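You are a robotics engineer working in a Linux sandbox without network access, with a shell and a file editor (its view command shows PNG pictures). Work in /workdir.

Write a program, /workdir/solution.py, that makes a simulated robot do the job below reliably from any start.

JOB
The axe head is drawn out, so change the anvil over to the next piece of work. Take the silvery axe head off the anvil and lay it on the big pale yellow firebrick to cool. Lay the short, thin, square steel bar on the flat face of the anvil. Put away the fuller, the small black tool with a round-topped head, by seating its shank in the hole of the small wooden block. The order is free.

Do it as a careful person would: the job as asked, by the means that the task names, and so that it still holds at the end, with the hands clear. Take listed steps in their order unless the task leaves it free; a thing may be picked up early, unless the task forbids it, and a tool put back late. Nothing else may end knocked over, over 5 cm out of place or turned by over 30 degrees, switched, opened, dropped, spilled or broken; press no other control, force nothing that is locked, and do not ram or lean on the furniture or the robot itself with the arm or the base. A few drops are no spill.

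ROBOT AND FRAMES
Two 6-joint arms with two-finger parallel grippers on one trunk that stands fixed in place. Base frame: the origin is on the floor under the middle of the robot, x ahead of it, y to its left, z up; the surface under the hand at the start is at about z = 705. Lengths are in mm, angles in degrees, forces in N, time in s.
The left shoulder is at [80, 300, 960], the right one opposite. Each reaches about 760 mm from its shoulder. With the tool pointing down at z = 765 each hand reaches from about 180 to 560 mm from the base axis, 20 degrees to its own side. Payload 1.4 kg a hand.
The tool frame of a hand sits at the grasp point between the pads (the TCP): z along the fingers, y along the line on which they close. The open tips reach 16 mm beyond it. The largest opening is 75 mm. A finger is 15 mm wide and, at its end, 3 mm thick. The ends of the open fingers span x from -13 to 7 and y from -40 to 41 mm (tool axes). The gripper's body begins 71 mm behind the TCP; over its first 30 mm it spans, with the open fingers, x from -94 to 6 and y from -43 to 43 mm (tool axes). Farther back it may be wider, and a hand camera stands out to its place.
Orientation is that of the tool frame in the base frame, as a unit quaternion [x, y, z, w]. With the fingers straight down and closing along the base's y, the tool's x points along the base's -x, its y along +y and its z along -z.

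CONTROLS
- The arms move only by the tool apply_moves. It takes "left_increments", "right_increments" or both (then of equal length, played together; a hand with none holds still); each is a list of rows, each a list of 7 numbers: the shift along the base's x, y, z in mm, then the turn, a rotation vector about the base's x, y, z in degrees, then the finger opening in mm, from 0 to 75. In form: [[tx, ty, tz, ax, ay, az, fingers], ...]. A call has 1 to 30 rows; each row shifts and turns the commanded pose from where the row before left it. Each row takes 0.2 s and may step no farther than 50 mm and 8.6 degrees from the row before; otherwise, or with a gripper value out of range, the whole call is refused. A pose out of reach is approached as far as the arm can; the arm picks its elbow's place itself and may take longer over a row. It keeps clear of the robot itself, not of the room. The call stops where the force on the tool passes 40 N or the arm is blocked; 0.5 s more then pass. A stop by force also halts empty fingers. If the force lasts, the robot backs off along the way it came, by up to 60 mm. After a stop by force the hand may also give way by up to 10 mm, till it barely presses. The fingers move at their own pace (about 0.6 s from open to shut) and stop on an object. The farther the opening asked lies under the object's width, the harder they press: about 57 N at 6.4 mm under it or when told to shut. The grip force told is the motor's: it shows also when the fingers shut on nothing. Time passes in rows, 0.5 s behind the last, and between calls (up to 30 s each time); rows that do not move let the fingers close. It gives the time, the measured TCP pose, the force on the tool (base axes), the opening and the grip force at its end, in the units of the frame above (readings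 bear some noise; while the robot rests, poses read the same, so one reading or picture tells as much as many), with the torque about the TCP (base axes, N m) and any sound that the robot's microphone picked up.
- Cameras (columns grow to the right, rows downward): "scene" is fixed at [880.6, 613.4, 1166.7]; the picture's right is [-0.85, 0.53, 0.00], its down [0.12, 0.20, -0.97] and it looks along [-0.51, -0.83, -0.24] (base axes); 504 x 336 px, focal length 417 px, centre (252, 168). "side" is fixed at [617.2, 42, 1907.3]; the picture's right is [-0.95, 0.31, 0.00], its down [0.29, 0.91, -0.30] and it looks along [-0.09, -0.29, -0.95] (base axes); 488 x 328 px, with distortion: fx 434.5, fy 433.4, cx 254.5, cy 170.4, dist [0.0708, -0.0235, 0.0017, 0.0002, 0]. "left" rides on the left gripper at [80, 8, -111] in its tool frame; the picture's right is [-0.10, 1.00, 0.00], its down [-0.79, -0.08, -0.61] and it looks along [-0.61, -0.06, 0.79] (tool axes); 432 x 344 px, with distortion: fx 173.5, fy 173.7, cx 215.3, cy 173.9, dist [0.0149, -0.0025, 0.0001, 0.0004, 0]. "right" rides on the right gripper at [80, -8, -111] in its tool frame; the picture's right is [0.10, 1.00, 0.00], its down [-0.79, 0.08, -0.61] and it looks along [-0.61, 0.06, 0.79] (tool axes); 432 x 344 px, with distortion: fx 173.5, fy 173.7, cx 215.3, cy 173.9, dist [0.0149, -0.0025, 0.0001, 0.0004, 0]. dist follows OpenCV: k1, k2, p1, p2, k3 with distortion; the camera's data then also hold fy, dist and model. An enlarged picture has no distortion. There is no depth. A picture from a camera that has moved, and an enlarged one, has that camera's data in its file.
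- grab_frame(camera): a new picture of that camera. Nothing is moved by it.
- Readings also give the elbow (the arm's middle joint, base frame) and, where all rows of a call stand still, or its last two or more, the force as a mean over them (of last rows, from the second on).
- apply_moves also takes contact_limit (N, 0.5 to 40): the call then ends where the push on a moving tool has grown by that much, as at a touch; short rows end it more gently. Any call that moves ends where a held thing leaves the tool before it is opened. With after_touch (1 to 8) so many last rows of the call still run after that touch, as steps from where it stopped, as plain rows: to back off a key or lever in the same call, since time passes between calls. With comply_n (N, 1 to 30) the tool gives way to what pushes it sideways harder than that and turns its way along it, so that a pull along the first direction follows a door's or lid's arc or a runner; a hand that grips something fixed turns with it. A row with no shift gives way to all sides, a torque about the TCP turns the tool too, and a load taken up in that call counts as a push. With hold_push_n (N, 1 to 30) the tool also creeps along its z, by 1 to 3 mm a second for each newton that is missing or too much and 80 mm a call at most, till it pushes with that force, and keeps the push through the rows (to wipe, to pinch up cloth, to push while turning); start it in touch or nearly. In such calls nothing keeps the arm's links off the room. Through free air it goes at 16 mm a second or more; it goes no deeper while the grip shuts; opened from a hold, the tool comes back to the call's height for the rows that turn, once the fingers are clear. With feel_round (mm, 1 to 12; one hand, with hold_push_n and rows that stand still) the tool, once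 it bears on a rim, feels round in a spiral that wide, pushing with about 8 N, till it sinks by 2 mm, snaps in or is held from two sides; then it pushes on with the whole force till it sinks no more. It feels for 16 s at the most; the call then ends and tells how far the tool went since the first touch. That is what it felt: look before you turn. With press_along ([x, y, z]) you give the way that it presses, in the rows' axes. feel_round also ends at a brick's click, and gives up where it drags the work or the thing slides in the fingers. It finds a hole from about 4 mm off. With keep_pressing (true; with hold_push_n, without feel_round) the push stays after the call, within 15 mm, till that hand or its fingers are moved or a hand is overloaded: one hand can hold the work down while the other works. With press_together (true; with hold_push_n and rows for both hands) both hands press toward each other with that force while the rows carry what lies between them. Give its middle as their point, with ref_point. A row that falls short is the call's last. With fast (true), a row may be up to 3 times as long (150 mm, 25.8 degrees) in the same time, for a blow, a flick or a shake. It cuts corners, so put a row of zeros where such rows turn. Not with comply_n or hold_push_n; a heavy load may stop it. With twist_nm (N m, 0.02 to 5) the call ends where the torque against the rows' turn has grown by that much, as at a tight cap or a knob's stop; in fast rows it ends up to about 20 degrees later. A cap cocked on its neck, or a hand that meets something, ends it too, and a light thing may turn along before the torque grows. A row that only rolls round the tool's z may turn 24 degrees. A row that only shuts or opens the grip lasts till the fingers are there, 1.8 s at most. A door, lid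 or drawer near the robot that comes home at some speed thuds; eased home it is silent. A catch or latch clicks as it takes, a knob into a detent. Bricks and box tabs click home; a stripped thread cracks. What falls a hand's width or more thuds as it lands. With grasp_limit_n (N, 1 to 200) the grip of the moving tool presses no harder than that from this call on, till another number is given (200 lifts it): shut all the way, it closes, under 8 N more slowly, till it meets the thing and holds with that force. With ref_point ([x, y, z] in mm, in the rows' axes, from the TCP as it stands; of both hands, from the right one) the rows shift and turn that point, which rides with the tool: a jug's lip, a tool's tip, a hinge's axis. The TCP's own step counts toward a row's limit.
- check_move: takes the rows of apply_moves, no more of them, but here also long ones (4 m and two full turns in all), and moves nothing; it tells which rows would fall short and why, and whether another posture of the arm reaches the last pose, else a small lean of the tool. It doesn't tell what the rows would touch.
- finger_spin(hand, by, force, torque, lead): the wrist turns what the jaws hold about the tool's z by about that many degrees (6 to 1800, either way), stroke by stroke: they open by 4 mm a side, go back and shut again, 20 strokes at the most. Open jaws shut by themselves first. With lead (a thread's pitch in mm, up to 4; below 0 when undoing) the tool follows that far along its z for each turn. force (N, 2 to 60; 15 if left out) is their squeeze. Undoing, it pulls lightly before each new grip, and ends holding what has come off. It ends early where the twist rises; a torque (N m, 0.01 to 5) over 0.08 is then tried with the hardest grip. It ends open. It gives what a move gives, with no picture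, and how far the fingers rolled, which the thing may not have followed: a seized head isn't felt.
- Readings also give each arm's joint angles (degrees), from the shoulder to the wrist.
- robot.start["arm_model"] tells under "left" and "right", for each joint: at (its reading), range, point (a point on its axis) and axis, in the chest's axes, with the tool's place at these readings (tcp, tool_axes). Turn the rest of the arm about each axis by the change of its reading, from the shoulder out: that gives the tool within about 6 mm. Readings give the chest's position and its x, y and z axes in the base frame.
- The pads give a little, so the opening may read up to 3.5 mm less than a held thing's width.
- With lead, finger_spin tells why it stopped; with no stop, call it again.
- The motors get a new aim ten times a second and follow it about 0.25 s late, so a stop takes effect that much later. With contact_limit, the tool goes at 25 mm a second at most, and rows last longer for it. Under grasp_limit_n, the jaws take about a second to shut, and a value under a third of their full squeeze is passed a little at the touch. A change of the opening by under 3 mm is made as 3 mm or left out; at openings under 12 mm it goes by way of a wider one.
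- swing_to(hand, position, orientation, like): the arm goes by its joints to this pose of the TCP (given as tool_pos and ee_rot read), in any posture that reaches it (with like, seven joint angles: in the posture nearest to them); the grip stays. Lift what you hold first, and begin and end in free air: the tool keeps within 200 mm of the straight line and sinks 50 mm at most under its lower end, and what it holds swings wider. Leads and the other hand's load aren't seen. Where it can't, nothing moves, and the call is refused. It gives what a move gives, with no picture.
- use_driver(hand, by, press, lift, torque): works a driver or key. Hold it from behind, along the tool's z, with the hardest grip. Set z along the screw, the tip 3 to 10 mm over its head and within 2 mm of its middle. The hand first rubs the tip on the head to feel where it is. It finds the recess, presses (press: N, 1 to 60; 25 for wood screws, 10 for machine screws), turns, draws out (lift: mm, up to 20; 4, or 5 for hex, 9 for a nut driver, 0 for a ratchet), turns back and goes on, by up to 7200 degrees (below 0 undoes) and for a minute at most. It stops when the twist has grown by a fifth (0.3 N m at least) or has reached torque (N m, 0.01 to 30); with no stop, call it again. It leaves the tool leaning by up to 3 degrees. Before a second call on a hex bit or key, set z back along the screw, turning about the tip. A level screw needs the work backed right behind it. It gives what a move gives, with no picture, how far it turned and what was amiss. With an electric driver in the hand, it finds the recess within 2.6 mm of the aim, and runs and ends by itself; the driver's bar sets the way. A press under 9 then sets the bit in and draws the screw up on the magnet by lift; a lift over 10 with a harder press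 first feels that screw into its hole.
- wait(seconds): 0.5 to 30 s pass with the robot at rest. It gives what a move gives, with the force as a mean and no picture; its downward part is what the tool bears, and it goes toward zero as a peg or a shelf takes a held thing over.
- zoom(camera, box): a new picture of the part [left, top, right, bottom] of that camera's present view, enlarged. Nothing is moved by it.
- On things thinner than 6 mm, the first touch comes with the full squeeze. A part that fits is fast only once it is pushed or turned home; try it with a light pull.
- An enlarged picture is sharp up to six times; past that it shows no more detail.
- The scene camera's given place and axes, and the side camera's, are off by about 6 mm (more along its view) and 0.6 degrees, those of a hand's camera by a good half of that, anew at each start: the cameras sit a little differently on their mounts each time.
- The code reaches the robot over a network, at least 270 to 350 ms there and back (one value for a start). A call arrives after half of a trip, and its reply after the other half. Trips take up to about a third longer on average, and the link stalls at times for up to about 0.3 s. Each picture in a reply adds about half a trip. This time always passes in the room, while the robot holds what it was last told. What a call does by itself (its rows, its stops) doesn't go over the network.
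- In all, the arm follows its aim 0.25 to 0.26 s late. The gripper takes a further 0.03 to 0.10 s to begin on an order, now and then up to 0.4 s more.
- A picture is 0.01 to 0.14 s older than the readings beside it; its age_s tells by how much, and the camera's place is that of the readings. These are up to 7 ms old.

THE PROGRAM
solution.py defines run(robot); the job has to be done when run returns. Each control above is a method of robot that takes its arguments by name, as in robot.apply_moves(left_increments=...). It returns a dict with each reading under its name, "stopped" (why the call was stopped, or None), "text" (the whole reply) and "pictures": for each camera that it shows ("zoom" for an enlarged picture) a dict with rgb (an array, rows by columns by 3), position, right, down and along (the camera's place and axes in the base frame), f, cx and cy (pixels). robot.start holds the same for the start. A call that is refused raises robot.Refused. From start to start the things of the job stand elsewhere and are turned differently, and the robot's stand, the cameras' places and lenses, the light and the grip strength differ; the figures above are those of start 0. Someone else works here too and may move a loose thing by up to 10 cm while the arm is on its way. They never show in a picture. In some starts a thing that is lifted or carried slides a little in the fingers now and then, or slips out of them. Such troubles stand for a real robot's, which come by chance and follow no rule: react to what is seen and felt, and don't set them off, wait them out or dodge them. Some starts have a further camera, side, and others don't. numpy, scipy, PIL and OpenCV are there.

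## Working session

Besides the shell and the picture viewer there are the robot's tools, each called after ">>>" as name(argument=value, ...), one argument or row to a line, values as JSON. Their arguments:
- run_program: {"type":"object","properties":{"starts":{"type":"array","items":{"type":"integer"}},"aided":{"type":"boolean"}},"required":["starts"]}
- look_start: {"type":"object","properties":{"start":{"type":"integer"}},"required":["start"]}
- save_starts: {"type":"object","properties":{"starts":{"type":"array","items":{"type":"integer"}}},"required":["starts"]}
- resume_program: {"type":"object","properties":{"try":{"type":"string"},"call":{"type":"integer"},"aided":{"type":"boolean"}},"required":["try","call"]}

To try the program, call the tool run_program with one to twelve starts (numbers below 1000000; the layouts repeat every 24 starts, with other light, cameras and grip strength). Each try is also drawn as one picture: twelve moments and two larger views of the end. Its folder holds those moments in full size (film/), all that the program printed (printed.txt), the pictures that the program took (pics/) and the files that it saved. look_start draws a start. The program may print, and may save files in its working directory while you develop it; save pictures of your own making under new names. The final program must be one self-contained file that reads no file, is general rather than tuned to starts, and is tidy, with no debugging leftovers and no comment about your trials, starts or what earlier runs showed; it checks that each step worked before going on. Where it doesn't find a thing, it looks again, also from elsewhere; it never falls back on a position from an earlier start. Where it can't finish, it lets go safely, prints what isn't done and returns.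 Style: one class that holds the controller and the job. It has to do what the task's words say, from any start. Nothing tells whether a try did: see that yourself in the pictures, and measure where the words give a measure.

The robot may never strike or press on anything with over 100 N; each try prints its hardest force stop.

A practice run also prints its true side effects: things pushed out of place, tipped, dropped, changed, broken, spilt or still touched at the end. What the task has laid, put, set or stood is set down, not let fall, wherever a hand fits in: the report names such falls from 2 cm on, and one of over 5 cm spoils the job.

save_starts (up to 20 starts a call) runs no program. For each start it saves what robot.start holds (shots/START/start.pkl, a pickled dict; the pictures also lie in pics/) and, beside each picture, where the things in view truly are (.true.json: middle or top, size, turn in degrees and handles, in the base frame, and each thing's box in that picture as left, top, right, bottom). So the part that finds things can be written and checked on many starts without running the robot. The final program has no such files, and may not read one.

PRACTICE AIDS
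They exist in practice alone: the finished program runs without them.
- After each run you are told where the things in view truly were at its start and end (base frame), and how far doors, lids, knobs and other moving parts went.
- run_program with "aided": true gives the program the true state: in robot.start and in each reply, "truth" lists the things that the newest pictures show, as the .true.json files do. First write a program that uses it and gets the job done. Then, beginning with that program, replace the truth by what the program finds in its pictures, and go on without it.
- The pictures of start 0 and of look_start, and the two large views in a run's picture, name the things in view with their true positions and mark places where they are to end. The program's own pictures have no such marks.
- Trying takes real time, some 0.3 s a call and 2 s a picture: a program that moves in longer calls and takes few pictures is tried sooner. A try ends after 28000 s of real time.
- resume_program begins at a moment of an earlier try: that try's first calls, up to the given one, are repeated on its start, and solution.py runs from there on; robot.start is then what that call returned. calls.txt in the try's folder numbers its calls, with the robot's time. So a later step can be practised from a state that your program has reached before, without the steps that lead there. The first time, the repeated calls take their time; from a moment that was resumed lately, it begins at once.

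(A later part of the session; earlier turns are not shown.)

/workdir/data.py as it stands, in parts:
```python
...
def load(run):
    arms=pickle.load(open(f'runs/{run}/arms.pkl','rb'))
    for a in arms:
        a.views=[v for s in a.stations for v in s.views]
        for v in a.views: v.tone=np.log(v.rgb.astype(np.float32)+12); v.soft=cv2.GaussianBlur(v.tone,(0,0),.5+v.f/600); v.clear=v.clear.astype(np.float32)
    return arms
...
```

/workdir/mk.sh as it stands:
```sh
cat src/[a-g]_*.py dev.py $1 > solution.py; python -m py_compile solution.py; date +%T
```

>>> run_program(
  starts=[52,53,54,55,56,57,58,59,60,61,62,63],
  aided=false,
)

```text
start 52: the program ran to its end; ended at 684 s after 196 calls; force stops 0; side effects: none; picture: runs/032_start52/film.png
truly, at the start (base frame, mm): axe head forging middle [712.0, -406.0, 926.0], turned -169.0 degrees; yellow firebrick middle [495.0, -212.0, 737.0], turned -135.0 degrees; short square bar middle [580.0, -523.0, 711.0], turned -45.0 degrees; anvil face top [682.0, -401.0, 920.0], turned -79.0 degrees; bottom fuller middle [537.0, 14.0, 740.0], turned -90.0 degrees; hole in the wooden block top [460.0, -460.0, 714.0], turned -135.0 degrees; cross-pein hammer middle [665.0, 326.0, 721.0], turned -135.0 degrees; lid middle [385.0, -541.0, 781.0], turned -135.0 degrees; borax tub middle [385.0, -541.0, 744.0], turned -135.0 degrees; ball-pein hammer middle [154.0, -186.0, 717.0], turned -135.0 degrees; oil tin lid middle [477.0, -668.0, 910.0], turned -135.0 degrees; quench oil tin middle [477.0, -668.0, 800.0], turned -135.0 degrees
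truly, at the end (base frame, mm): axe head forging middle [485.0, -232.0, 781.0], turned -132.0 degrees; yellow firebrick middle [495.0, -212.0, 737.0], turned -135.0 degrees; short square bar middle [679.0, -405.0, 926.0], turned -8.0 degrees; anvil face top [682.0, -401.0, 920.0], turned -79.0 degrees; bottom fuller middle [460.0, -459.0, 749.0], turned -136.0 degrees; hole in the wooden block top [460.0, -460.0, 714.0], turned -135.0 degrees; cross-pein hammer middle [665.0, 326.0, 721.0], turned -135.0 degrees; lid middle [385.0, -541.0, 781.0], turned -135.0 degrees; oil tin lid middle [477.0, -668.0, 910.0], turned -135.0 degrees; borax tub middle [385.0, -541.0, 744.0], turned -135.0 degrees; quench oil tin middle [477.0, -668.0, 800.0], turned -135.0 degrees; forge door middle [166.0, -732.0, 887.0], turned to 0.0 degrees (shut 0.0, open 100.0)
truly, parts that move: forge door turns from 0 (shut) to 100 (open) degrees: 0 at the start, 0 to 0 on the way, 0 at the end; calliper leg turns from 0 (shut) to 60 (open) degrees: 0 at the start, 0 to 0 on the way, 0 at the end

start 53: the program ran to its end; ended at 643 s after 172 calls; force stops 0; side effects: none; picture: runs/032_start53/film.png
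truly, at the start (base frame, mm): axe head forging middle [748.0, -370.0, 926.0], turned -169.0 degrees; yellow firebrick middle [530.0, -177.0, 737.0], turned -135.0 degrees; short square bar middle [615.0, -488.0, 711.0], turned -45.0 degrees; anvil face top [717.0, -366.0, 920.0], turned -79.0 degrees; bottom fuller middle [573.0, 49.0, 740.0], turned -90.0 degrees; hole in the wooden block top [495.0, -424.0, 714.0], turned -135.0 degrees; lid middle [421.0, -506.0, 781.0], turned -135.0 degrees; borax tub middle [421.0, -506.0, 744.0], turned -135.0 degrees; cross-pein hammer middle [700.0, 361.0, 721.0], turned -135.0 degrees; ball-pein hammer middle [189.0, -150.0, 717.0], turned -135.0 degrees; oil tin lid middle [513.0, -633.0, 910.0], turned -135.0 degrees; quench oil tin middle [513.0, -633.0, 800.0], turned -135.0 degrees; forge door middle [202.0, -696.0, 887.0], turned to 0.0 degrees (shut 0.0, open 100.0)
truly, at the end (base frame, mm): axe head forging middle [518.0, -193.0, 781.0], turned -135.0 degrees; yellow firebrick middle [530.0, -177.0, 737.0], turned -135.0 degrees; short square bar middle [714.0, -372.0, 926.0], turned 0.0 degrees; anvil face top [717.0, -366.0, 920.0], turned -79.0 degrees; bottom fuller middle [496.0, -424.0, 749.0], turned -135.0 degrees; hole in the wooden block top [495.0, -424.0, 714.0], turned -135.0 degrees; cross-pein hammer middle [700.0, 361.0, 721.0], turned -135.0 degrees; lid middle [421.0, -506.0, 781.0], turned -135.0 degrees; oil tin lid middle [513.0, -633.0, 910.0], turned -135.0 degrees; borax tub middle [421.0, -506.0, 744.0], turned -135.0 degrees; forge door middle [202.0, -696.0, 887.0], turned to 0.0 degrees (shut 0.0, open 100.0); quench oil tin middle [513.0, -633.0, 800.0], turned -135.0 degrees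; ball-pein hammer middle [189.0, -150.0, 717.0], turned -135.0 degrees
truly, parts that move: forge door turns from 0 (shut) to 100 (open) degrees: 0 at the start, 0 to 0 on the way, 0 at the end; calliper leg turns from 0 (shut) to 60 (open) degrees: 0 at the start, 0 to 0 on the way, 0 at the end

start 54: the program ran to its end; ended at 739 s after 206 calls; force stops 1, the hardest at 40 N; side effects: none; picture: runs/032_start54/film.png
truly, at the start (base frame, mm): axe head forging middle [712.0, -335.0, 926.0], turned -169.0 degrees; yellow firebrick middle [495.0, -141.0, 737.0], turned -135.0 degrees; short square bar middle [580.0, -453.0, 711.0], turned -45.0 degrees; anvil face top [682.0, -331.0, 920.0], turned -79.0 degrees; bottom fuller middle [537.0, 85.0, 740.0], turned -90.0 degrees; hole in the wooden block top [460.0, -389.0, 714.0], turned -135.0 degrees; lid middle [385.0, -470.0, 781.0], turned -135.0 degrees; borax tub middle [385.0, -470.0, 744.0], turned -135.0 degrees; cross-pein hammer middle [665.0, 396.0, 721.0], turned -135.0 degrees; oil tin lid middle [477.0, -598.0, 910.0], turned -135.0 degrees; quench oil tin middle [477.0, -598.0, 800.0], turned -135.0 degrees; ball-pein hammer middle [154.0, -115.0, 717.0], turned -135.0 degrees; forge door middle [166.0, -661.0, 887.0], turned to 0.0 degrees (shut 0.0, open 100.0)
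truly, at the end (base frame, mm): axe head forging middle [481.0, -158.0, 781.0], turned -136.0 degrees; yellow firebrick middle [495.0, -141.0, 737.0], turned -135.0 degrees; short square bar middle [683.0, -334.0, 926.0], turned 11.0 degrees; anvil face top [682.0, -331.0, 920.0], turned -79.0 degrees; bottom fuller middle [460.0, -390.0, 749.0], turned -135.0 degrees; cross-pein hammer middle [665.0, 396.0, 721.0], turned -135.0 degrees; lid middle [385.0, -470.0, 781.0], turned -135.0 degrees; oil tin lid middle [477.0, -598.0, 910.0], turned -135.0 degrees; borax tub middle [385.0, -470.0, 744.0], turned -135.0 degrees; quench oil tin middle [477.0, -598.0, 800.0], turned -135.0 degrees; forge door middle [166.0, -661.0, 887.0], turned to 0.0 degrees (shut 0.0, open 100.0)
truly, parts that move: forge door turns from 0 (shut) to 100 (open) degrees: 0 at the start, 0 to 0 on the way, 0 at the end; calliper leg turns from 0 (shut) to 60 (open) degrees: 0 at the start, 0 to 0 on the way, 0 at the end

start 55: the program ran to its end; ended at 684 s after 235 calls; force stops 0; side effects: none; picture: runs/032_start55/film.png
truly, at the start (base frame, mm): axe head forging middle [712.0, -406.0, 926.0], turned -169.0 degrees; yellow firebrick middle [495.0, -212.0, 737.0], turned -135.0 degrees; short square bar middle [580.0, -523.0, 711.0], turned -45.0 degrees; anvil face top [682.0, -401.0, 920.0], turned -79.0 degrees; bottom fuller middle [537.0, 14.0, 740.0], turned -90.0 degrees; hole in the wooden block top [460.0, -460.0, 714.0], turned -135.0 degrees; cross-pein hammer middle [665.0, 326.0, 721.0], turned -135.0 degrees; lid middle [385.0, -541.0, 781.0], turned -135.0 degrees; borax tub middle [385.0, -541.0, 744.0], turned -135.0 degrees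; ball-pein hammer middle [154.0, -186.0, 717.0], turned -135.0 degrees; oil tin lid middle [477.0, -668.0, 910.0], turned -135.0 degrees; quench oil tin middle [477.0, -668.0, 800.0], turned -135.0 degrees
truly, at the end (base frame, mm): axe head forging middle [485.0, -228.0, 781.0], turned -133.0 degrees; yellow firebrick middle [495.0, -212.0, 737.0], turned -135.0 degrees; short square bar middle [679.0, -405.0, 926.0], turned 1.0 degrees; anvil face top [682.0, -401.0, 920.0], turned -79.0 degrees; bottom fuller middle [461.0, -460.0, 749.0], turned -45.0 degrees; hole in the wooden block top [460.0, -460.0, 714.0], turned -135.0 degrees; cross-pein hammer middle [665.0, 326.0, 721.0], turned -135.0 degrees; lid middle [385.0, -541.0, 781.0], turned -135.0 degrees; oil tin lid middle [477.0, -668.0, 910.0], turned -135.0 degrees; borax tub middle [385.0, -541.0, 744.0], turned -135.0 degrees; quench oil tin middle [477.0, -668.0, 800.0], turned -135.0 degrees; forge door middle [166.0, -732.0, 887.0], turned to 0.0 degrees (shut 0.0, open 100.0)
truly, parts that move: forge door turns from 0 (shut) to 100 (open) degrees: 0 at the start, 0 to 0 on the way, 0 at the end; calliper leg turns from 0 (shut) to 60 (open) degrees: 0 at the start, 0 to 0 on the way, 0 at the end

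start 56: the program ran to its end; ended at 652 s after 178 calls; force stops 0; side effects: none; picture: runs/032_start56/film.png
truly, at the start (base frame, mm): axe head forging middle [712.0, -335.0, 926.0], turned -169.0 degrees; yellow firebrick middle [495.0, -141.0, 737.0], turned -135.0 degrees; short square bar middle [580.0, -453.0, 711.0], turned -45.0 degrees; anvil face top [682.0, -331.0, 920.0], turned -79.0 degrees; bottom fuller middle [537.0, 85.0, 740.0], turned -90.0 degrees; hole in the wooden block top [460.0, -389.0, 714.0], turned -135.0 degrees; lid middle [385.0, -470.0, 781.0], turned -135.0 degrees; borax tub middle [385.0, -470.0, 744.0], turned -135.0 degrees; cross-pein hammer middle [665.0, 396.0, 721.0], turned -135.0 degrees; oil tin lid middle [477.0, -598.0, 910.0], turned -135.0 degrees; quench oil tin middle [477.0, -598.0, 800.0], turned -135.0 degrees; ball-pein hammer middle [154.0, -115.0, 717.0], turned -135.0 degrees; forge door middle [166.0, -661.0, 887.0], turned to 0.0 degrees (shut 0.0, open 100.0)
truly, at the end (base frame, mm): axe head forging middle [480.0, -165.0, 781.0], turned -128.0 degrees; yellow firebrick middle [495.0, -141.0, 737.0], turned -135.0 degrees; short square bar middle [678.0, -333.0, 926.0], turned -11.0 degrees; anvil face top [682.0, -331.0, 920.0], turned -79.0 degrees; bottom fuller middle [460.0, -388.0, 749.0], turned -135.0 degrees; hole in the wooden block top [460.0, -389.0, 714.0], turned -135.0 degrees; cross-pein hammer middle [665.0, 396.0, 721.0], turned -135.0 degrees; lid middle [385.0, -470.0, 781.0], turned -135.0 degrees; oil tin lid middle [477.0, -598.0, 910.0], turned -135.0 degrees; borax tub middle [385.0, -470.0, 744.0], turned -135.0 degrees; quench oil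 tin middle [477.0, -598.0, 800.0], turned -135.0 degrees; forge door middle [166.0, -661.0, 887.0], turned to 0.0 degrees (shut 0.0, open 100.0)
truly, parts that move: forge door turns from 0 (shut) to 100 (open) degrees: 0 at the start, 0 to 0 on the way, 0 at the end; calliper leg turns from 0 (shut) to 60 (open) degrees: 0 at the start, 0 to 0 on the way, 0 at the end

start 57: the program ran to its end; ended at 503 s after 139 calls; force stops 0; side effects: none; picture: runs/032_start57/film.png
truly, at the start (base frame, mm): axe head forging middle [712.0, -335.0, 926.0], turned -169.0 degrees; yellow firebrick middle [495.0, -141.0, 737.0], turned -135.0 degrees; short square bar middle [580.0, -453.0, 711.0], turned -45.0 degrees; anvil face top [682.0, -331.0, 920.0], turned -79.0 degrees; bottom fuller middle [537.0, 85.0, 740.0], turned -90.0 degrees; hole in the wooden block top [460.0, -389.0, 714.0], turned -135.0 degrees; lid middle [385.0, -470.0, 781.0], turned -135.0 degrees; borax tub middle [385.0, -470.0, 744.0], turned -135.0 degrees; cross-pein hammer middle [665.0, 396.0, 721.0], turned -135.0 degrees; oil tin lid middle [477.0, -598.0, 910.0], turned -135.0 degrees; quench oil tin middle [477.0, -598.0, 800.0], turned -135.0 degrees; ball-pein hammer middle [154.0, -115.0, 717.0], turned -135.0 degrees; forge door middle [166.0, -661.0, 887.0], turned to 0.0 degrees (shut 0.0, open 100.0)
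truly, at the end (base frame, mm): axe head forging middle [498.0, -142.0, 781.0], turned -136.0 degrees; yellow firebrick middle [495.0, -141.0, 737.0], turned -135.0 degrees; short square bar middle [679.0, -332.0, 926.0], turned 0.0 degrees; anvil face top [682.0, -331.0, 920.0], turned -79.0 degrees; bottom fuller middle [459.0, -390.0, 749.0], turned -135.0 degrees; cross-pein hammer middle [665.0, 396.0, 721.0], turned -135.0 degrees; lid middle [385.0, -470.0, 781.0], turned -135.0 degrees; oil tin lid middle [477.0, -598.0, 910.0], turned -135.0 degrees; borax tub middle [385.0, -470.0, 744.0], turned -135.0 degrees; quench oil tin middle [477.0, -598.0, 800.0], turned -135.0 degrees; forge door middle [166.0, -661.0, 887.0], turned to 0.0 degrees (shut 0.0, open 100.0)
truly, parts that move: forge door turns from 0 (shut) to 100 (open) degrees: 0 at the start, 0 to 0 on the way, 0 at the end; calliper leg turns from 0 (shut) to 60 (open) degrees: 0 at the start, 0 to 0 on the way, 0 at the end

start 58: the program ran to its end; ended at 549 s after 156 calls; force stops 0; side effects: none; picture: runs/032_start58/film.png
truly, at the start (base frame, mm): axe head forging middle [712.0, -335.0, 926.0], turned -169.0 degrees; yellow firebrick middle [495.0, -141.0, 737.0], turned -135.0 degrees; short square bar middle [580.0, -453.0, 711.0], turned -45.0 degrees; anvil face top [682.0, -331.0, 920.0], turned -79.0 degrees; bottom fuller middle [537.0, 85.0, 740.0], turned -90.0 degrees; hole in the wooden block top [460.0, -389.0, 714.0], turned -135.0 degrees; lid middle [385.0, -470.0, 781.0], turned -135.0 degrees; borax tub middle [385.0, -470.0, 744.0], turned -135.0 degrees; cross-pein hammer middle [665.0, 396.0, 721.0], turned -135.0 degrees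; oil tin lid middle [477.0, -598.0, 910.0], turned -135.0 degrees; quench oil tin middle [477.0, -598.0, 800.0], turned -135.0 degrees; ball-pein hammer middle [154.0, -115.0, 717.0], turned -135.0 degrees; forge door middle [166.0, -661.0, 887.0], turned to 0.0 degrees (shut 0.0, open 100.0)
truly, at the end (base frame, mm): axe head forging middle [497.0, -150.0, 781.0], turned -134.0 degrees; yellow firebrick middle [495.0, -141.0, 737.0], turned -135.0 degrees; short square bar middle [670.0, -336.0, 926.0], turned -10.0 degrees; anvil face top [682.0, -331.0, 920.0], turned -79.0 degrees; bottom fuller middle [459.0, -389.0, 749.0], turned -135.0 degrees; hole in the wooden block top [460.0, -389.0, 714.0], turned -135.0 degrees; cross-pein hammer middle [665.0, 396.0, 721.0], turned -135.0 degrees; lid middle [385.0, -470.0, 781.0], turned -135.0 degrees; oil tin lid middle [477.0, -598.0, 910.0], turned -135.0 degrees; borax tub middle [385.0, -470.0, 744.0], turned -135.0 degrees; quench oil tin middle [477.0, -598.0, 800.0], turned -135.0 degrees; forge door middle [166.0, -661.0, 887.0], turned to 0.0 degrees (shut 0.0, open 100.0)
truly, parts that move: forge door turns from 0 (shut) to 100 (open) degrees: 0 at the start, 0 to 0 on the way, 0 at the end; calliper leg turns from 0 (shut) to 60 (open) degrees: 0 at the start, 0 to 0 on the way, 0 at the end

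start 59: the program ran to its end; ended at 553 s after 149 calls; force stops 0; side effects: none; picture: runs/032_start59/film.png
truly, at the start (base frame, mm): axe head forging middle [712.0, -406.0, 926.0], turned -169.0 degrees; yellow firebrick middle [495.0, -212.0, 737.0], turned -135.0 degrees; short square bar middle [580.0, -523.0, 711.0], turned -45.0 degrees; anvil face top [682.0, -401.0, 920.0], turned -79.0 degrees; bottom fuller middle [537.0, 14.0, 740.0], turned -90.0 degrees; hole in the wooden block top [460.0, -460.0, 714.0], turned -135.0 degrees; forge door middle [166.0, -732.0, 887.0], turned to 0.0 degrees (shut 0.0, open 100.0); cross-pein hammer middle [665.0, 326.0, 721.0], turned -135.0 degrees; lid middle [385.0, -541.0, 781.0], turned -135.0 degrees; borax tub middle [385.0, -541.0, 744.0], turned -135.0 degrees; ball-pein hammer middle [154.0, -186.0, 717.0], turned -135.0 degrees; oil tin lid middle [477.0, -668.0, 910.0], turned -135.0 degrees; quench oil tin middle [477.0, -668.0, 800.0], turned -135.0 degrees
truly, at the end (base frame, mm): axe head forging middle [492.0, -221.0, 781.0], turned -135.0 degrees; yellow firebrick middle [495.0, -212.0, 737.0], turned -135.0 degrees; short square bar middle [669.0, -406.0, 926.0], turned -9.0 degrees; anvil face top [682.0, -401.0, 920.0], turned -79.0 degrees; bottom fuller middle [461.0, -459.0, 749.0], turned -135.0 degrees; hole in the wooden block top [460.0, -460.0, 714.0], turned -135.0 degrees; cross-pein hammer middle [665.0, 326.0, 721.0], turned -135.0 degrees; lid middle [385.0, -541.0, 781.0], turned -135.0 degrees; oil tin lid middle [477.0, -668.0, 910.0], turned -135.0 degrees; borax tub middle [385.0, -541.0, 744.0], turned -135.0 degrees; quench oil tin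 middle [477.0, -668.0, 800.0], turned -135.0 degrees; forge door middle [166.0, -732.0, 887.0], turned to 0.0 degrees (shut 0.0, open 100.0); ball-pein hammer middle [154.0, -186.0, 717.0], turned -135.0 degrees
truly, parts that move: forge door turns from 0 (shut) to 100 (open) degrees: 0 at the start, 0 to 0 on the way, 0 at the end; calliper leg turns from 0 (shut) to 60 (open) degrees: 0 at the start, 0 to 0 on the way, 0 at the end

start 60: the program ran to its end; ended at 973 s after 269 calls; force stops 0; side effects: none; picture: runs/032_start60/film.png
truly, at the start (base frame, mm): axe head forging middle [712.0, -406.0, 926.0], turned -169.0 degrees; yellow firebrick middle [495.0, -212.0, 737.0], turned -135.0 degrees; short square bar middle [580.0, -523.0, 711.0], turned -45.0 degrees; anvil face top [682.0, -401.0, 920.0], turned -79.0 degrees; bottom fuller middle [537.0, 14.0, 740.0], turned -90.0 degrees; hole in the wooden block top [460.0, -460.0, 714.0], turned -135.0 degrees; forge door middle [166.0, -732.0, 887.0], turned to 0.0 degrees (shut 0.0, open 100.0); cross-pein hammer middle [665.0, 326.0, 721.0], turned -135.0 degrees; lid middle [385.0, -541.0, 781.0], turned -135.0 degrees; borax tub middle [385.0, -541.0, 744.0], turned -135.0 degrees; beeswax tin middle [-99.0, -495.0, 716.0], turned -135.0 degrees; ball-pein hammer middle [154.0, -186.0, 717.0], turned -135.0 degrees; oil tin lid middle [477.0, -668.0, 910.0], turned -135.0 degrees; quench oil tin middle [477.0, -668.0, 800.0], turned -135.0 degrees
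truly, at the end (base frame, mm): axe head forging middle [492.0, -227.0, 781.0], turned -133.0 degrees; yellow firebrick middle [495.0, -212.0, 737.0], turned -135.0 degrees; short square bar middle [683.0, -404.0, 926.0], turned 1.0 degrees; anvil face top [682.0, -401.0, 920.0], turned -79.0 degrees; bottom fuller middle [462.0, -459.0, 749.0], turned -135.0 degrees; hole in the wooden block top [460.0, -460.0, 714.0], turned -135.0 degrees; cross-pein hammer middle [665.0, 326.0, 721.0], turned -135.0 degrees; lid middle [385.0, -541.0, 781.0], turned -135.0 degrees; oil tin lid middle [477.0, -668.0, 910.0], turned -135.0 degrees; borax tub middle [385.0, -541.0, 744.0], turned -135.0 degrees; quench oil tin middle [477.0, -668.0, 800.0], turned -135.0 degrees; forge door middle [166.0, -732.0, 887.0], turned to 0.0 degrees (shut 0.0, open 100.0); ball-pein hammer middle [154.0, -186.0, 717.0], turned -135.0 degrees
truly, parts that move: forge door turns from 0 (shut) to 100 (open) degrees: 0 at the start, 0 to 0 on the way, 0 at the end; calliper leg turns from 0 (shut) to 60 (open) degrees: 0 at the start, 0 to 0 on the way, 0 at the end

start 61: the program ran to its end; ended at 497 s after 139 calls; force stops 0; side effects: none; picture: runs/032_start61/film.png
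truly, at the start (base frame, mm): axe head forging middle [712.0, -335.0, 926.0], turned -169.0 degrees; yellow firebrick middle [495.0, -141.0, 737.0], turned -135.0 degrees; short square bar middle [580.0, -453.0, 711.0], turned -45.0 degrees; anvil face top [682.0, -331.0, 920.0], turned -79.0 degrees; bottom fuller middle [537.0, 85.0, 740.0], turned -90.0 degrees; hole in the wooden block top [460.0, -389.0, 714.0], turned -135.0 degrees; lid middle [385.0, -470.0, 781.0], turned -135.0 degrees; borax tub middle [385.0, -470.0, 744.0], turned -135.0 degrees; cross-pein hammer middle [665.0, 396.0, 721.0], turned -135.0 degrees; oil tin lid middle [477.0, -598.0, 910.0], turned -135.0 degrees; quench oil tin middle [477.0, -598.0, 800.0], turned -135.0 degrees; ball-pein hammer middle [154.0, -115.0, 717.0], turned -135.0 degrees; forge door middle [166.0, -661.0, 887.0], turned to 0.0 degrees (shut 0.0, open 100.0)
truly, at the end (base frame, mm): axe head forging middle [482.0, -160.0, 781.0], turned -135.0 degrees; yellow firebrick middle [495.0, -141.0, 737.0], turned -135.0 degrees; short square bar middle [679.0, -333.0, 926.0], turned -9.0 degrees; anvil face top [682.0, -331.0, 920.0], turned -79.0 degrees; bottom fuller middle [461.0, -388.0, 749.0], turned -134.0 degrees; hole in the wooden block top [460.0, -389.0, 714.0], turned -135.0 degrees; cross-pein hammer middle [665.0, 396.0, 721.0], turned -135.0 degrees; lid middle [385.0, -470.0, 781.0], turned -135.0 degrees; oil tin lid middle [477.0, -598.0, 910.0], turned -135.0 degrees; borax tub middle [385.0, -470.0, 744.0], turned -135.0 degrees; quench oil tin middle [477.0, -598.0, 800.0], turned -135.0 degrees; forge door middle [166.0, -661.0, 887.0], turned to 0.0 degrees (shut 0.0, open 100.0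)
truly, parts that move: forge door turns from 0 (shut) to 100 (open) degrees: 0 at the start, 0 to 0 on the way, 0 at the end

start 62: the program ran to its end; ended at 646 s after 181 calls; force stops 0; side effects: none; picture: runs/032_start62/film.png
truly, at the start (base frame, mm): axe head forging middle [748.0, -370.0, 926.0], turned -169.0 degrees; yellow firebrick middle [530.0, -177.0, 737.0], turned -135.0 degrees; short square bar middle [615.0, -488.0, 711.0], turned -45.0 degrees; anvil face top [717.0, -366.0, 920.0], turned -79.0 degrees; bottom fuller middle [573.0, 49.0, 740.0], turned -90.0 degrees; hole in the wooden block top [495.0, -424.0, 714.0], turned -135.0 degrees; lid middle [421.0, -506.0, 781.0], turned -135.0 degrees; borax tub middle [421.0, -506.0, 744.0], turned -135.0 degrees; cross-pein hammer middle [700.0, 361.0, 721.0], turned -135.0 degrees; ball-pein hammer middle [189.0, -150.0, 717.0], turned -135.0 degrees; oil tin lid middle [513.0, -633.0, 910.0], turned -135.0 degrees; quench oil tin middle [513.0, -633.0, 800.0], turned -135.0 degrees; forge door middle [202.0, -696.0, 887.0], turned to 0.0 degrees (shut 0.0, open 100.0)
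truly, at the end (base frame, mm): axe head forging middle [516.0, -194.0, 781.0], turned -138.0 degrees; yellow firebrick middle [530.0, -177.0, 737.0], turned -135.0 degrees; short square bar middle [711.0, -366.0, 926.0], turned 2.0 degrees; anvil face top [717.0, -366.0, 920.0], turned -79.0 degrees; bottom fuller middle [494.0, -424.0, 749.0], turned -135.0 degrees; hole in the wooden block top [495.0, -424.0, 714.0], turned -135.0 degrees; cross-pein hammer middle [700.0, 361.0, 721.0], turned -135.0 degrees; lid middle [421.0, -506.0, 781.0], turned -135.0 degrees; oil tin lid middle [513.0, -633.0, 910.0], turned -135.0 degrees; borax tub middle [421.0, -506.0, 744.0], turned -135.0 degrees; forge door middle [202.0, -696.0, 887.0], turned to 0.0 degrees (shut 0.0, open 100.0); quench oil tin middle [513.0, -633.0, 800.0], turned -135.0 degrees; ball-pein hammer middle [189.0, -150.0, 717.0], turned -135.0 degrees
truly, parts that move: forge door turns from 0 (shut) to 100 (open) degrees: 0 at the start, 0 to 0 on the way, 0 at the end; calliper leg turns from 0 (shut) to 60 (open) degrees: 0 at the start, 0 to 0 on the way, 0 at the end

start 63: the program ran to its end; ended at 503 s after 139 calls; force stops 0; side effects: none; picture: runs/032_start63/film.png
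truly, at the start (base frame, mm): axe head forging middle [712.0, -335.0, 926.0], turned -169.0 degrees; yellow firebrick middle [495.0, -141.0, 737.0], turned -135.0 degrees; short square bar middle [580.0, -453.0, 711.0], turned -45.0 degrees; anvil face top [682.0, -331.0, 920.0], turned -79.0 degrees; bottom fuller middle [537.0, 85.0, 740.0], turned -90.0 degrees; hole in the wooden block top [460.0, -389.0, 714.0], turned -135.0 degrees; lid middle [385.0, -470.0, 781.0], turned -135.0 degrees; borax tub middle [385.0, -470.0, 744.0], turned -135.0 degrees; cross-pein hammer middle [665.0, 396.0, 721.0], turned -135.0 degrees; oil tin lid middle [477.0, -598.0, 910.0], turned -135.0 degrees; quench oil tin middle [477.0, -598.0, 800.0], turned -135.0 degrees; ball-pein hammer middle [154.0, -115.0, 717.0], turned -135.0 degrees; forge door middle [166.0, -661.0, 887.0], turned to 0.0 degrees (shut 0.0, open 100.0)
truly, at the end (base frame, mm): axe head forging middle [478.0, -161.0, 781.0], turned -134.0 degrees; yellow firebrick middle [495.0, -141.0, 737.0], turned -135.0 degrees; short square bar middle [682.0, -332.0, 926.0], turned -9.0 degrees; anvil face top [682.0, -331.0, 920.0], turned -79.0 degrees; bottom fuller middle [461.0, -389.0, 749.0], turned -135.0 degrees; hole in the wooden block top [460.0, -389.0, 714.0], turned -135.0 degrees; cross-pein hammer middle [665.0, 396.0, 721.0], turned -135.0 degrees; lid middle [385.0, -470.0, 781.0], turned -135.0 degrees; oil tin lid middle [477.0, -598.0, 910.0], turned -135.0 degrees; borax tub middle [385.0, -470.0, 744.0], turned -135.0 degrees; quench oil tin middle [477.0, -598.0, 800.0], turned -135.0 degrees; forge door middle [166.0, -661.0, 887.0], turned to 0.0 degrees (shut 0.0, open 100.0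)
truly, parts that move: forge door turns from 0 (shut) to 100 (open) degrees: 0 at the start, 0 to 0 on the way, 0 at the end; calliper leg turns from 0 (shut) to 60 (open) degrees: 0 at the start, 0 to 0 on the way, 0 at the end
```

```bash
cd /workdir && cp solution.py final_v2.py && for d in runs/032_*; do echo $d $(wc -c < $d/printed.txt) "$(cat $d/printed.txt)"; done; sed -n 1,3p runs/032_start54/calls.txt; grep -v -e 'apply_moves$' -e 'zoom$' -e 'grab_frame$' runs/032_*/calls.txt | head -40
```

```text
runs/032_start52 0 
runs/032_start53 0 
runs/032_start54 0 
runs/032_start55 0 
runs/032_start56 0 
runs/032_start57 0 
runs/032_start58 0 
runs/032_start59 0 
runs/032_start60 0 
runs/032_start61 0 
runs/032_start62 0 
runs/032_start63 0 
1 4.9 s apply_moves
2 5.3 s grab_frame
3 8.2 s apply_moves
runs/032_start52/calls.txt:30 99.1 s wait
runs/032_start54/calls.txt:126 452.8 s wait
runs/032_start55/calls.txt:17 57.9 s wait
runs/032_start55/calls.txt:19 59.7 s wait
runs/032_start55/calls.txt:21 61.5 s wait
runs/032_start55/calls.txt:23 63.4 s wait
runs/032_start55/calls.txt:29 85.7 s wait
runs/032_start55/calls.txt:31 87.6 s wait
runs/032_start55/calls.txt:33 89.4 s wait
runs/032_start55/calls.txt:35 91.2 s wait
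runs/032_start55/calls.txt:40 106.0 s wait
runs/032_start55/calls.txt:42 107.9 s wait
runs/032_start55/calls.txt:44 109.8 s wait
runs/032_start55/calls.txt:46 111.6 s wait
runs/032_start55/calls.txt:51 121.9 s wait
runs/032_start55/calls.txt:53 123.7 s wait
runs/032_start55/calls.txt:55 125.5 s wait
runs/032_start55/calls.txt:57 127.3 s wait
runs/032_start55/calls.txt:61 142.9 s wait
runs/032_start55/calls.txt:63 144.7 s wait
runs/032_start55/calls.txt:65 146.5 s wait
runs/032_start55/calls.txt:67 148.3 s wait
runs/032_start55/calls.txt:69 150.2 s wait
runs/032_start55/calls.txt:71 152.0 s wait
runs/032_start55/calls.txt:73 153.8 s wait
runs/032_start55/calls.txt:147 421.0 s wait
runs/032_start55/calls.txt:149 422.8 s wait
runs/032_start55/calls.txt:151 424.6 s wait
runs/032_start55/calls.txt:153 426.4 s wait
runs/032_start55/calls.txt:165 467.5 s wait
runs/032_start55/calls.txt:167 469.3 s wait
runs/032_start55/calls.txt:221 651.0 s wait
runs/032_start55/calls.txt:225 655.9 s wait
runs/032_start55/calls.txt:227 657.7 s wait
runs/032_start55/calls.txt:229 659.5 s wait
runs/032_start58/calls.txt:26 92.9 s wait
runs/032_start58/calls.txt:28 94.9 s wait
runs/032_start58/calls.txt:30 96.9 s wait
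runs/032_start58/calls.txt:32 98.8 s wait
runs/032_start60/calls.txt:88 314.8 s wait
```

View /workdir/runs/032_start60/film.png

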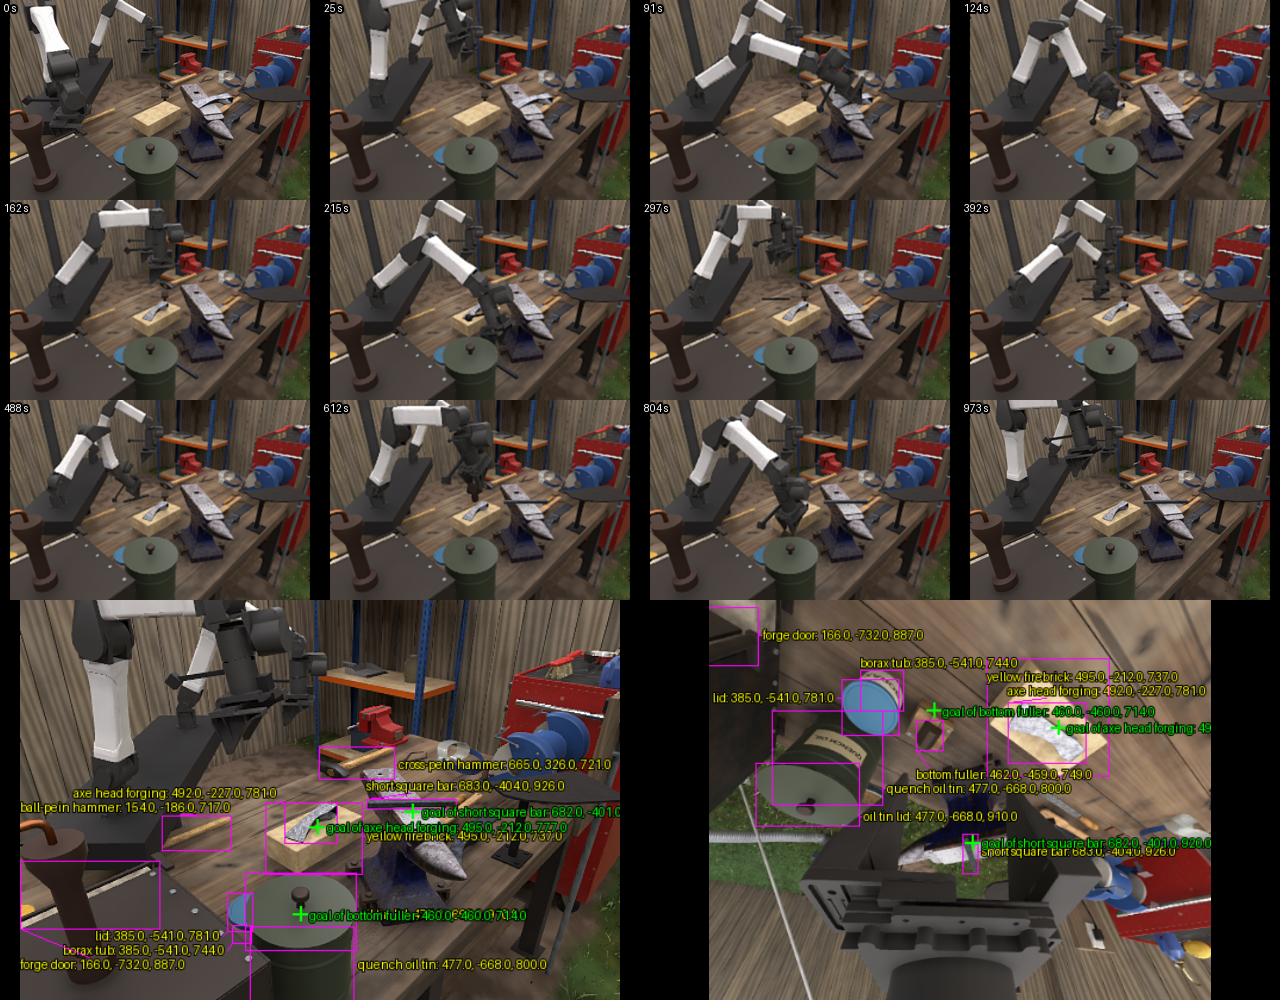

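```bash
cd /workdir && ls runs/032_start55/pics | head -40; python - <<'E'
import json,glob
for p in sorted(glob.glob('runs/032_start55/pics/*.json'))[:45]:
    if 'true' in p: continue
    d=json.load(open(p)); print(p.split('/')[-1], d.get('position'), d.get('along'), d.get('age_s'))
E
```

```text
000_left.json
000_left.png
000_right.json
000_right.png
000_scene.json
000_scene.png
000_side.json
000_side.png
002_right.json
002_right.png
005_right.json
005_right.png
008_right.json
008_right.png
011_right.json
011_right.png
013_right.json
013_right.png
016_right.json
016_right.png
019_right.json
019_right.png
022_zoom.json
022_zoom.png
024_zoom.json
024_zoom.png
026_zoom.json
026_zoom.png
029_zoom.json
029_zoom.png
032_zoom.json
032_zoom.png
036_zoom.json
036_zoom.png
039_zoom.json
039_zoom.png
041_zoom.json
041_zoom.png
044_zoom.json
044_zoom.png
000_left.json [316.3, 308.4, 996.4] [0.6125, -0.0692, -0.7875] 0.065
000_right.json [315.7, -308.6, 997.1] [0.6047, 0.0644, -0.7938] 0.071
000_scene.json [965.8, 966.4, 1350.1] [-0.35, -0.8868, -0.3018] 0.085
000_side.json [712.4, -324.7, 1884.5] [-0.1804, 0.1254, -0.9756] 0.091
002_right.json [266.6, -436.5, 1139.7] [0.7388, -0.3936, -0.5471] 0.077
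005_right.json [303.4, -397.9, 1102.9] [0.6436, -0.1721, -0.7458] 0.089
008_right.json [407.8, -459.4, 1140.9] [0.7972, 0.3467, -0.4943] 0.079
011_right.json [417.9, -259.4, 1116.5] [0.6136, -0.5396, -0.5764] 0.093
013_right.json [287.7, -275.0, 1155.4] [0.8455, 0.1734, -0.505] 0.093
016_right.json [329.9, -231.9, 1102.1] [0.376, 0.5543, -0.7426] 0.089
019_right.json [307.7, -102.4, 1088.0] [0.7491, 0.5238, -0.4057] 0.074
022_zoom.json [387.6, -408.9, 1021.1] [0.9638, -0.2665, 0.0122] 0.067
024_zoom.json [387.5, -409.0, 1021.2] [0.9638, -0.2666, 0.0128] 0.065
026_zoom.json [387.5, -409.0, 1021.2] [0.9637, -0.2668, 0.0126] 0.066
029_zoom.json [387.5, -409.1, 1021.2] [0.9637, -0.2669, 0.0127] 0.071
032_zoom.json [406.3, -307.1, 1036.9] [0.9978, 0.0375, -0.0551] 0.074
036_zoom.json [541.0, -457.3, 961.2] [0.9152, 0.3546, 0.1914] 0.082
039_zoom.json [541.0, -457.3, 961.2] [0.9152, 0.3546, 0.1914] 0.08
041_zoom.json [541.0, -457.3, 961.2] [0.9152, 0.3546, 0.1914] 0.087
044_zoom.json [540.9, -457.3, 961.2] [0.9152, 0.3547, 0.1914] 0.075
051_zoom.json [596.1, -438.4, 905.3] [0.9071, 0.3725, 0.1959] 0.082
053_zoom.json [596.0, -438.4, 905.3] [0.9071, 0.3725, 0.1958] 0.089
055_zoom.json [596.0, -438.4, 905.3] [0.9071, 0.3725, 0.1957] 0.071
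058_zoom.json [595.9, -438.3, 905.2] [0.9071, 0.3725, 0.1957] 0.068
064_zoom.json [591.1, -437.1, 928.6] [0.9166, 0.3661, 0.1605] 0.088
066_zoom.json [591.2, -437.1, 928.7] [0.9165, 0.3661, 0.1609] 0.09
069_zoom.json [591.3, -437.1, 928.8] [0.9165, 0.3661, 0.1612] 0.087
071_zoom.json [591.3, -437.2, 929.0] [0.9164, 0.3661, 0.1615] 0.085
076_zoom.json [392.0, -329.9, 840.8] [0.5662, 0.7875, 0.2434] 0.079
079_zoom.json [391.9, -329.9, 840.7] [0.5662, 0.7875, 0.2432] 0.09
081_zoom.json [391.8, -329.8, 840.6] [0.5662, 0.7876, 0.2431] 0.078
083_zoom.json [391.7, -329.8, 840.5] [0.5662, 0.7876, 0.2429] 0.089
085_zoom.json [391.6, -329.8, 840.4] [0.5662, 0.7877, 0.2428] 0.083
087_zoom.json [391.6, -329.7, 840.3] [0.5662, 0.7877, 0.2426] 0.095
090_zoom.json [391.3, -329.7, 840.4] [0.5662, 0.7878, 0.2426] 0.082
092_zoom.json [391.2, -329.7, 840.3] [0.5662, 0.7878, 0.2425] 0.07
109_zoom.json [357.5, -293.9, 1091.4] [0.6716, 0.0972, -0.7345] 0.064
112_zoom.json [343.6, -207.7, 1090.8] [0.6072, 0.2951, -0.7377] 0.096
114_zoom.json [350.3, -301.3, 1081.0] [0.7238, 0.0767, -0.6858] 0.072
116_zoom.json [344.8, -215.9, 1093.1] [0.6198, 0.2749, -0.735] 0.071
119_zoom.json [357.3, -485.5, 1076.0] [0.7045, -0.3679, -0.6069] 0.089
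121_zoom.json [380.7, -385.9, 1069.8] [0.7764, -0.1354, -0.6155] 0.085
126_zoom.json [470.5, -418.6, 865.4] [0.6847, -0.6155, -0.3902] 0.096
130_zoom.json [490.8, -436.6, 776.9] [0.6878, -0.6172, -0.3821] 0.084
137_zoom.json [488.0, -437.5, 804.6] [0.6793, -0.6179, -0.3959] 0.07
```

```bash
cd /workdir && sh mk.sh && tail -5 solution.py
```

```text
14:06:12
        global TIME_LIMIT; TIME_LIMIT=job.time+900
        for x in (job.axe,job.bar): x.touched=True
        for a in job.arms: a.adrift=True
    try: job.run()
    finally: job.say('errors',[a.error[[3,4,5,12,13,14]] for a in job.arms]); job.dump(); print('calls',len(job.robot.calls),'stops',sum('STOP' in l for l in job.lines),'cpu',round(time.process_time()-t))
```

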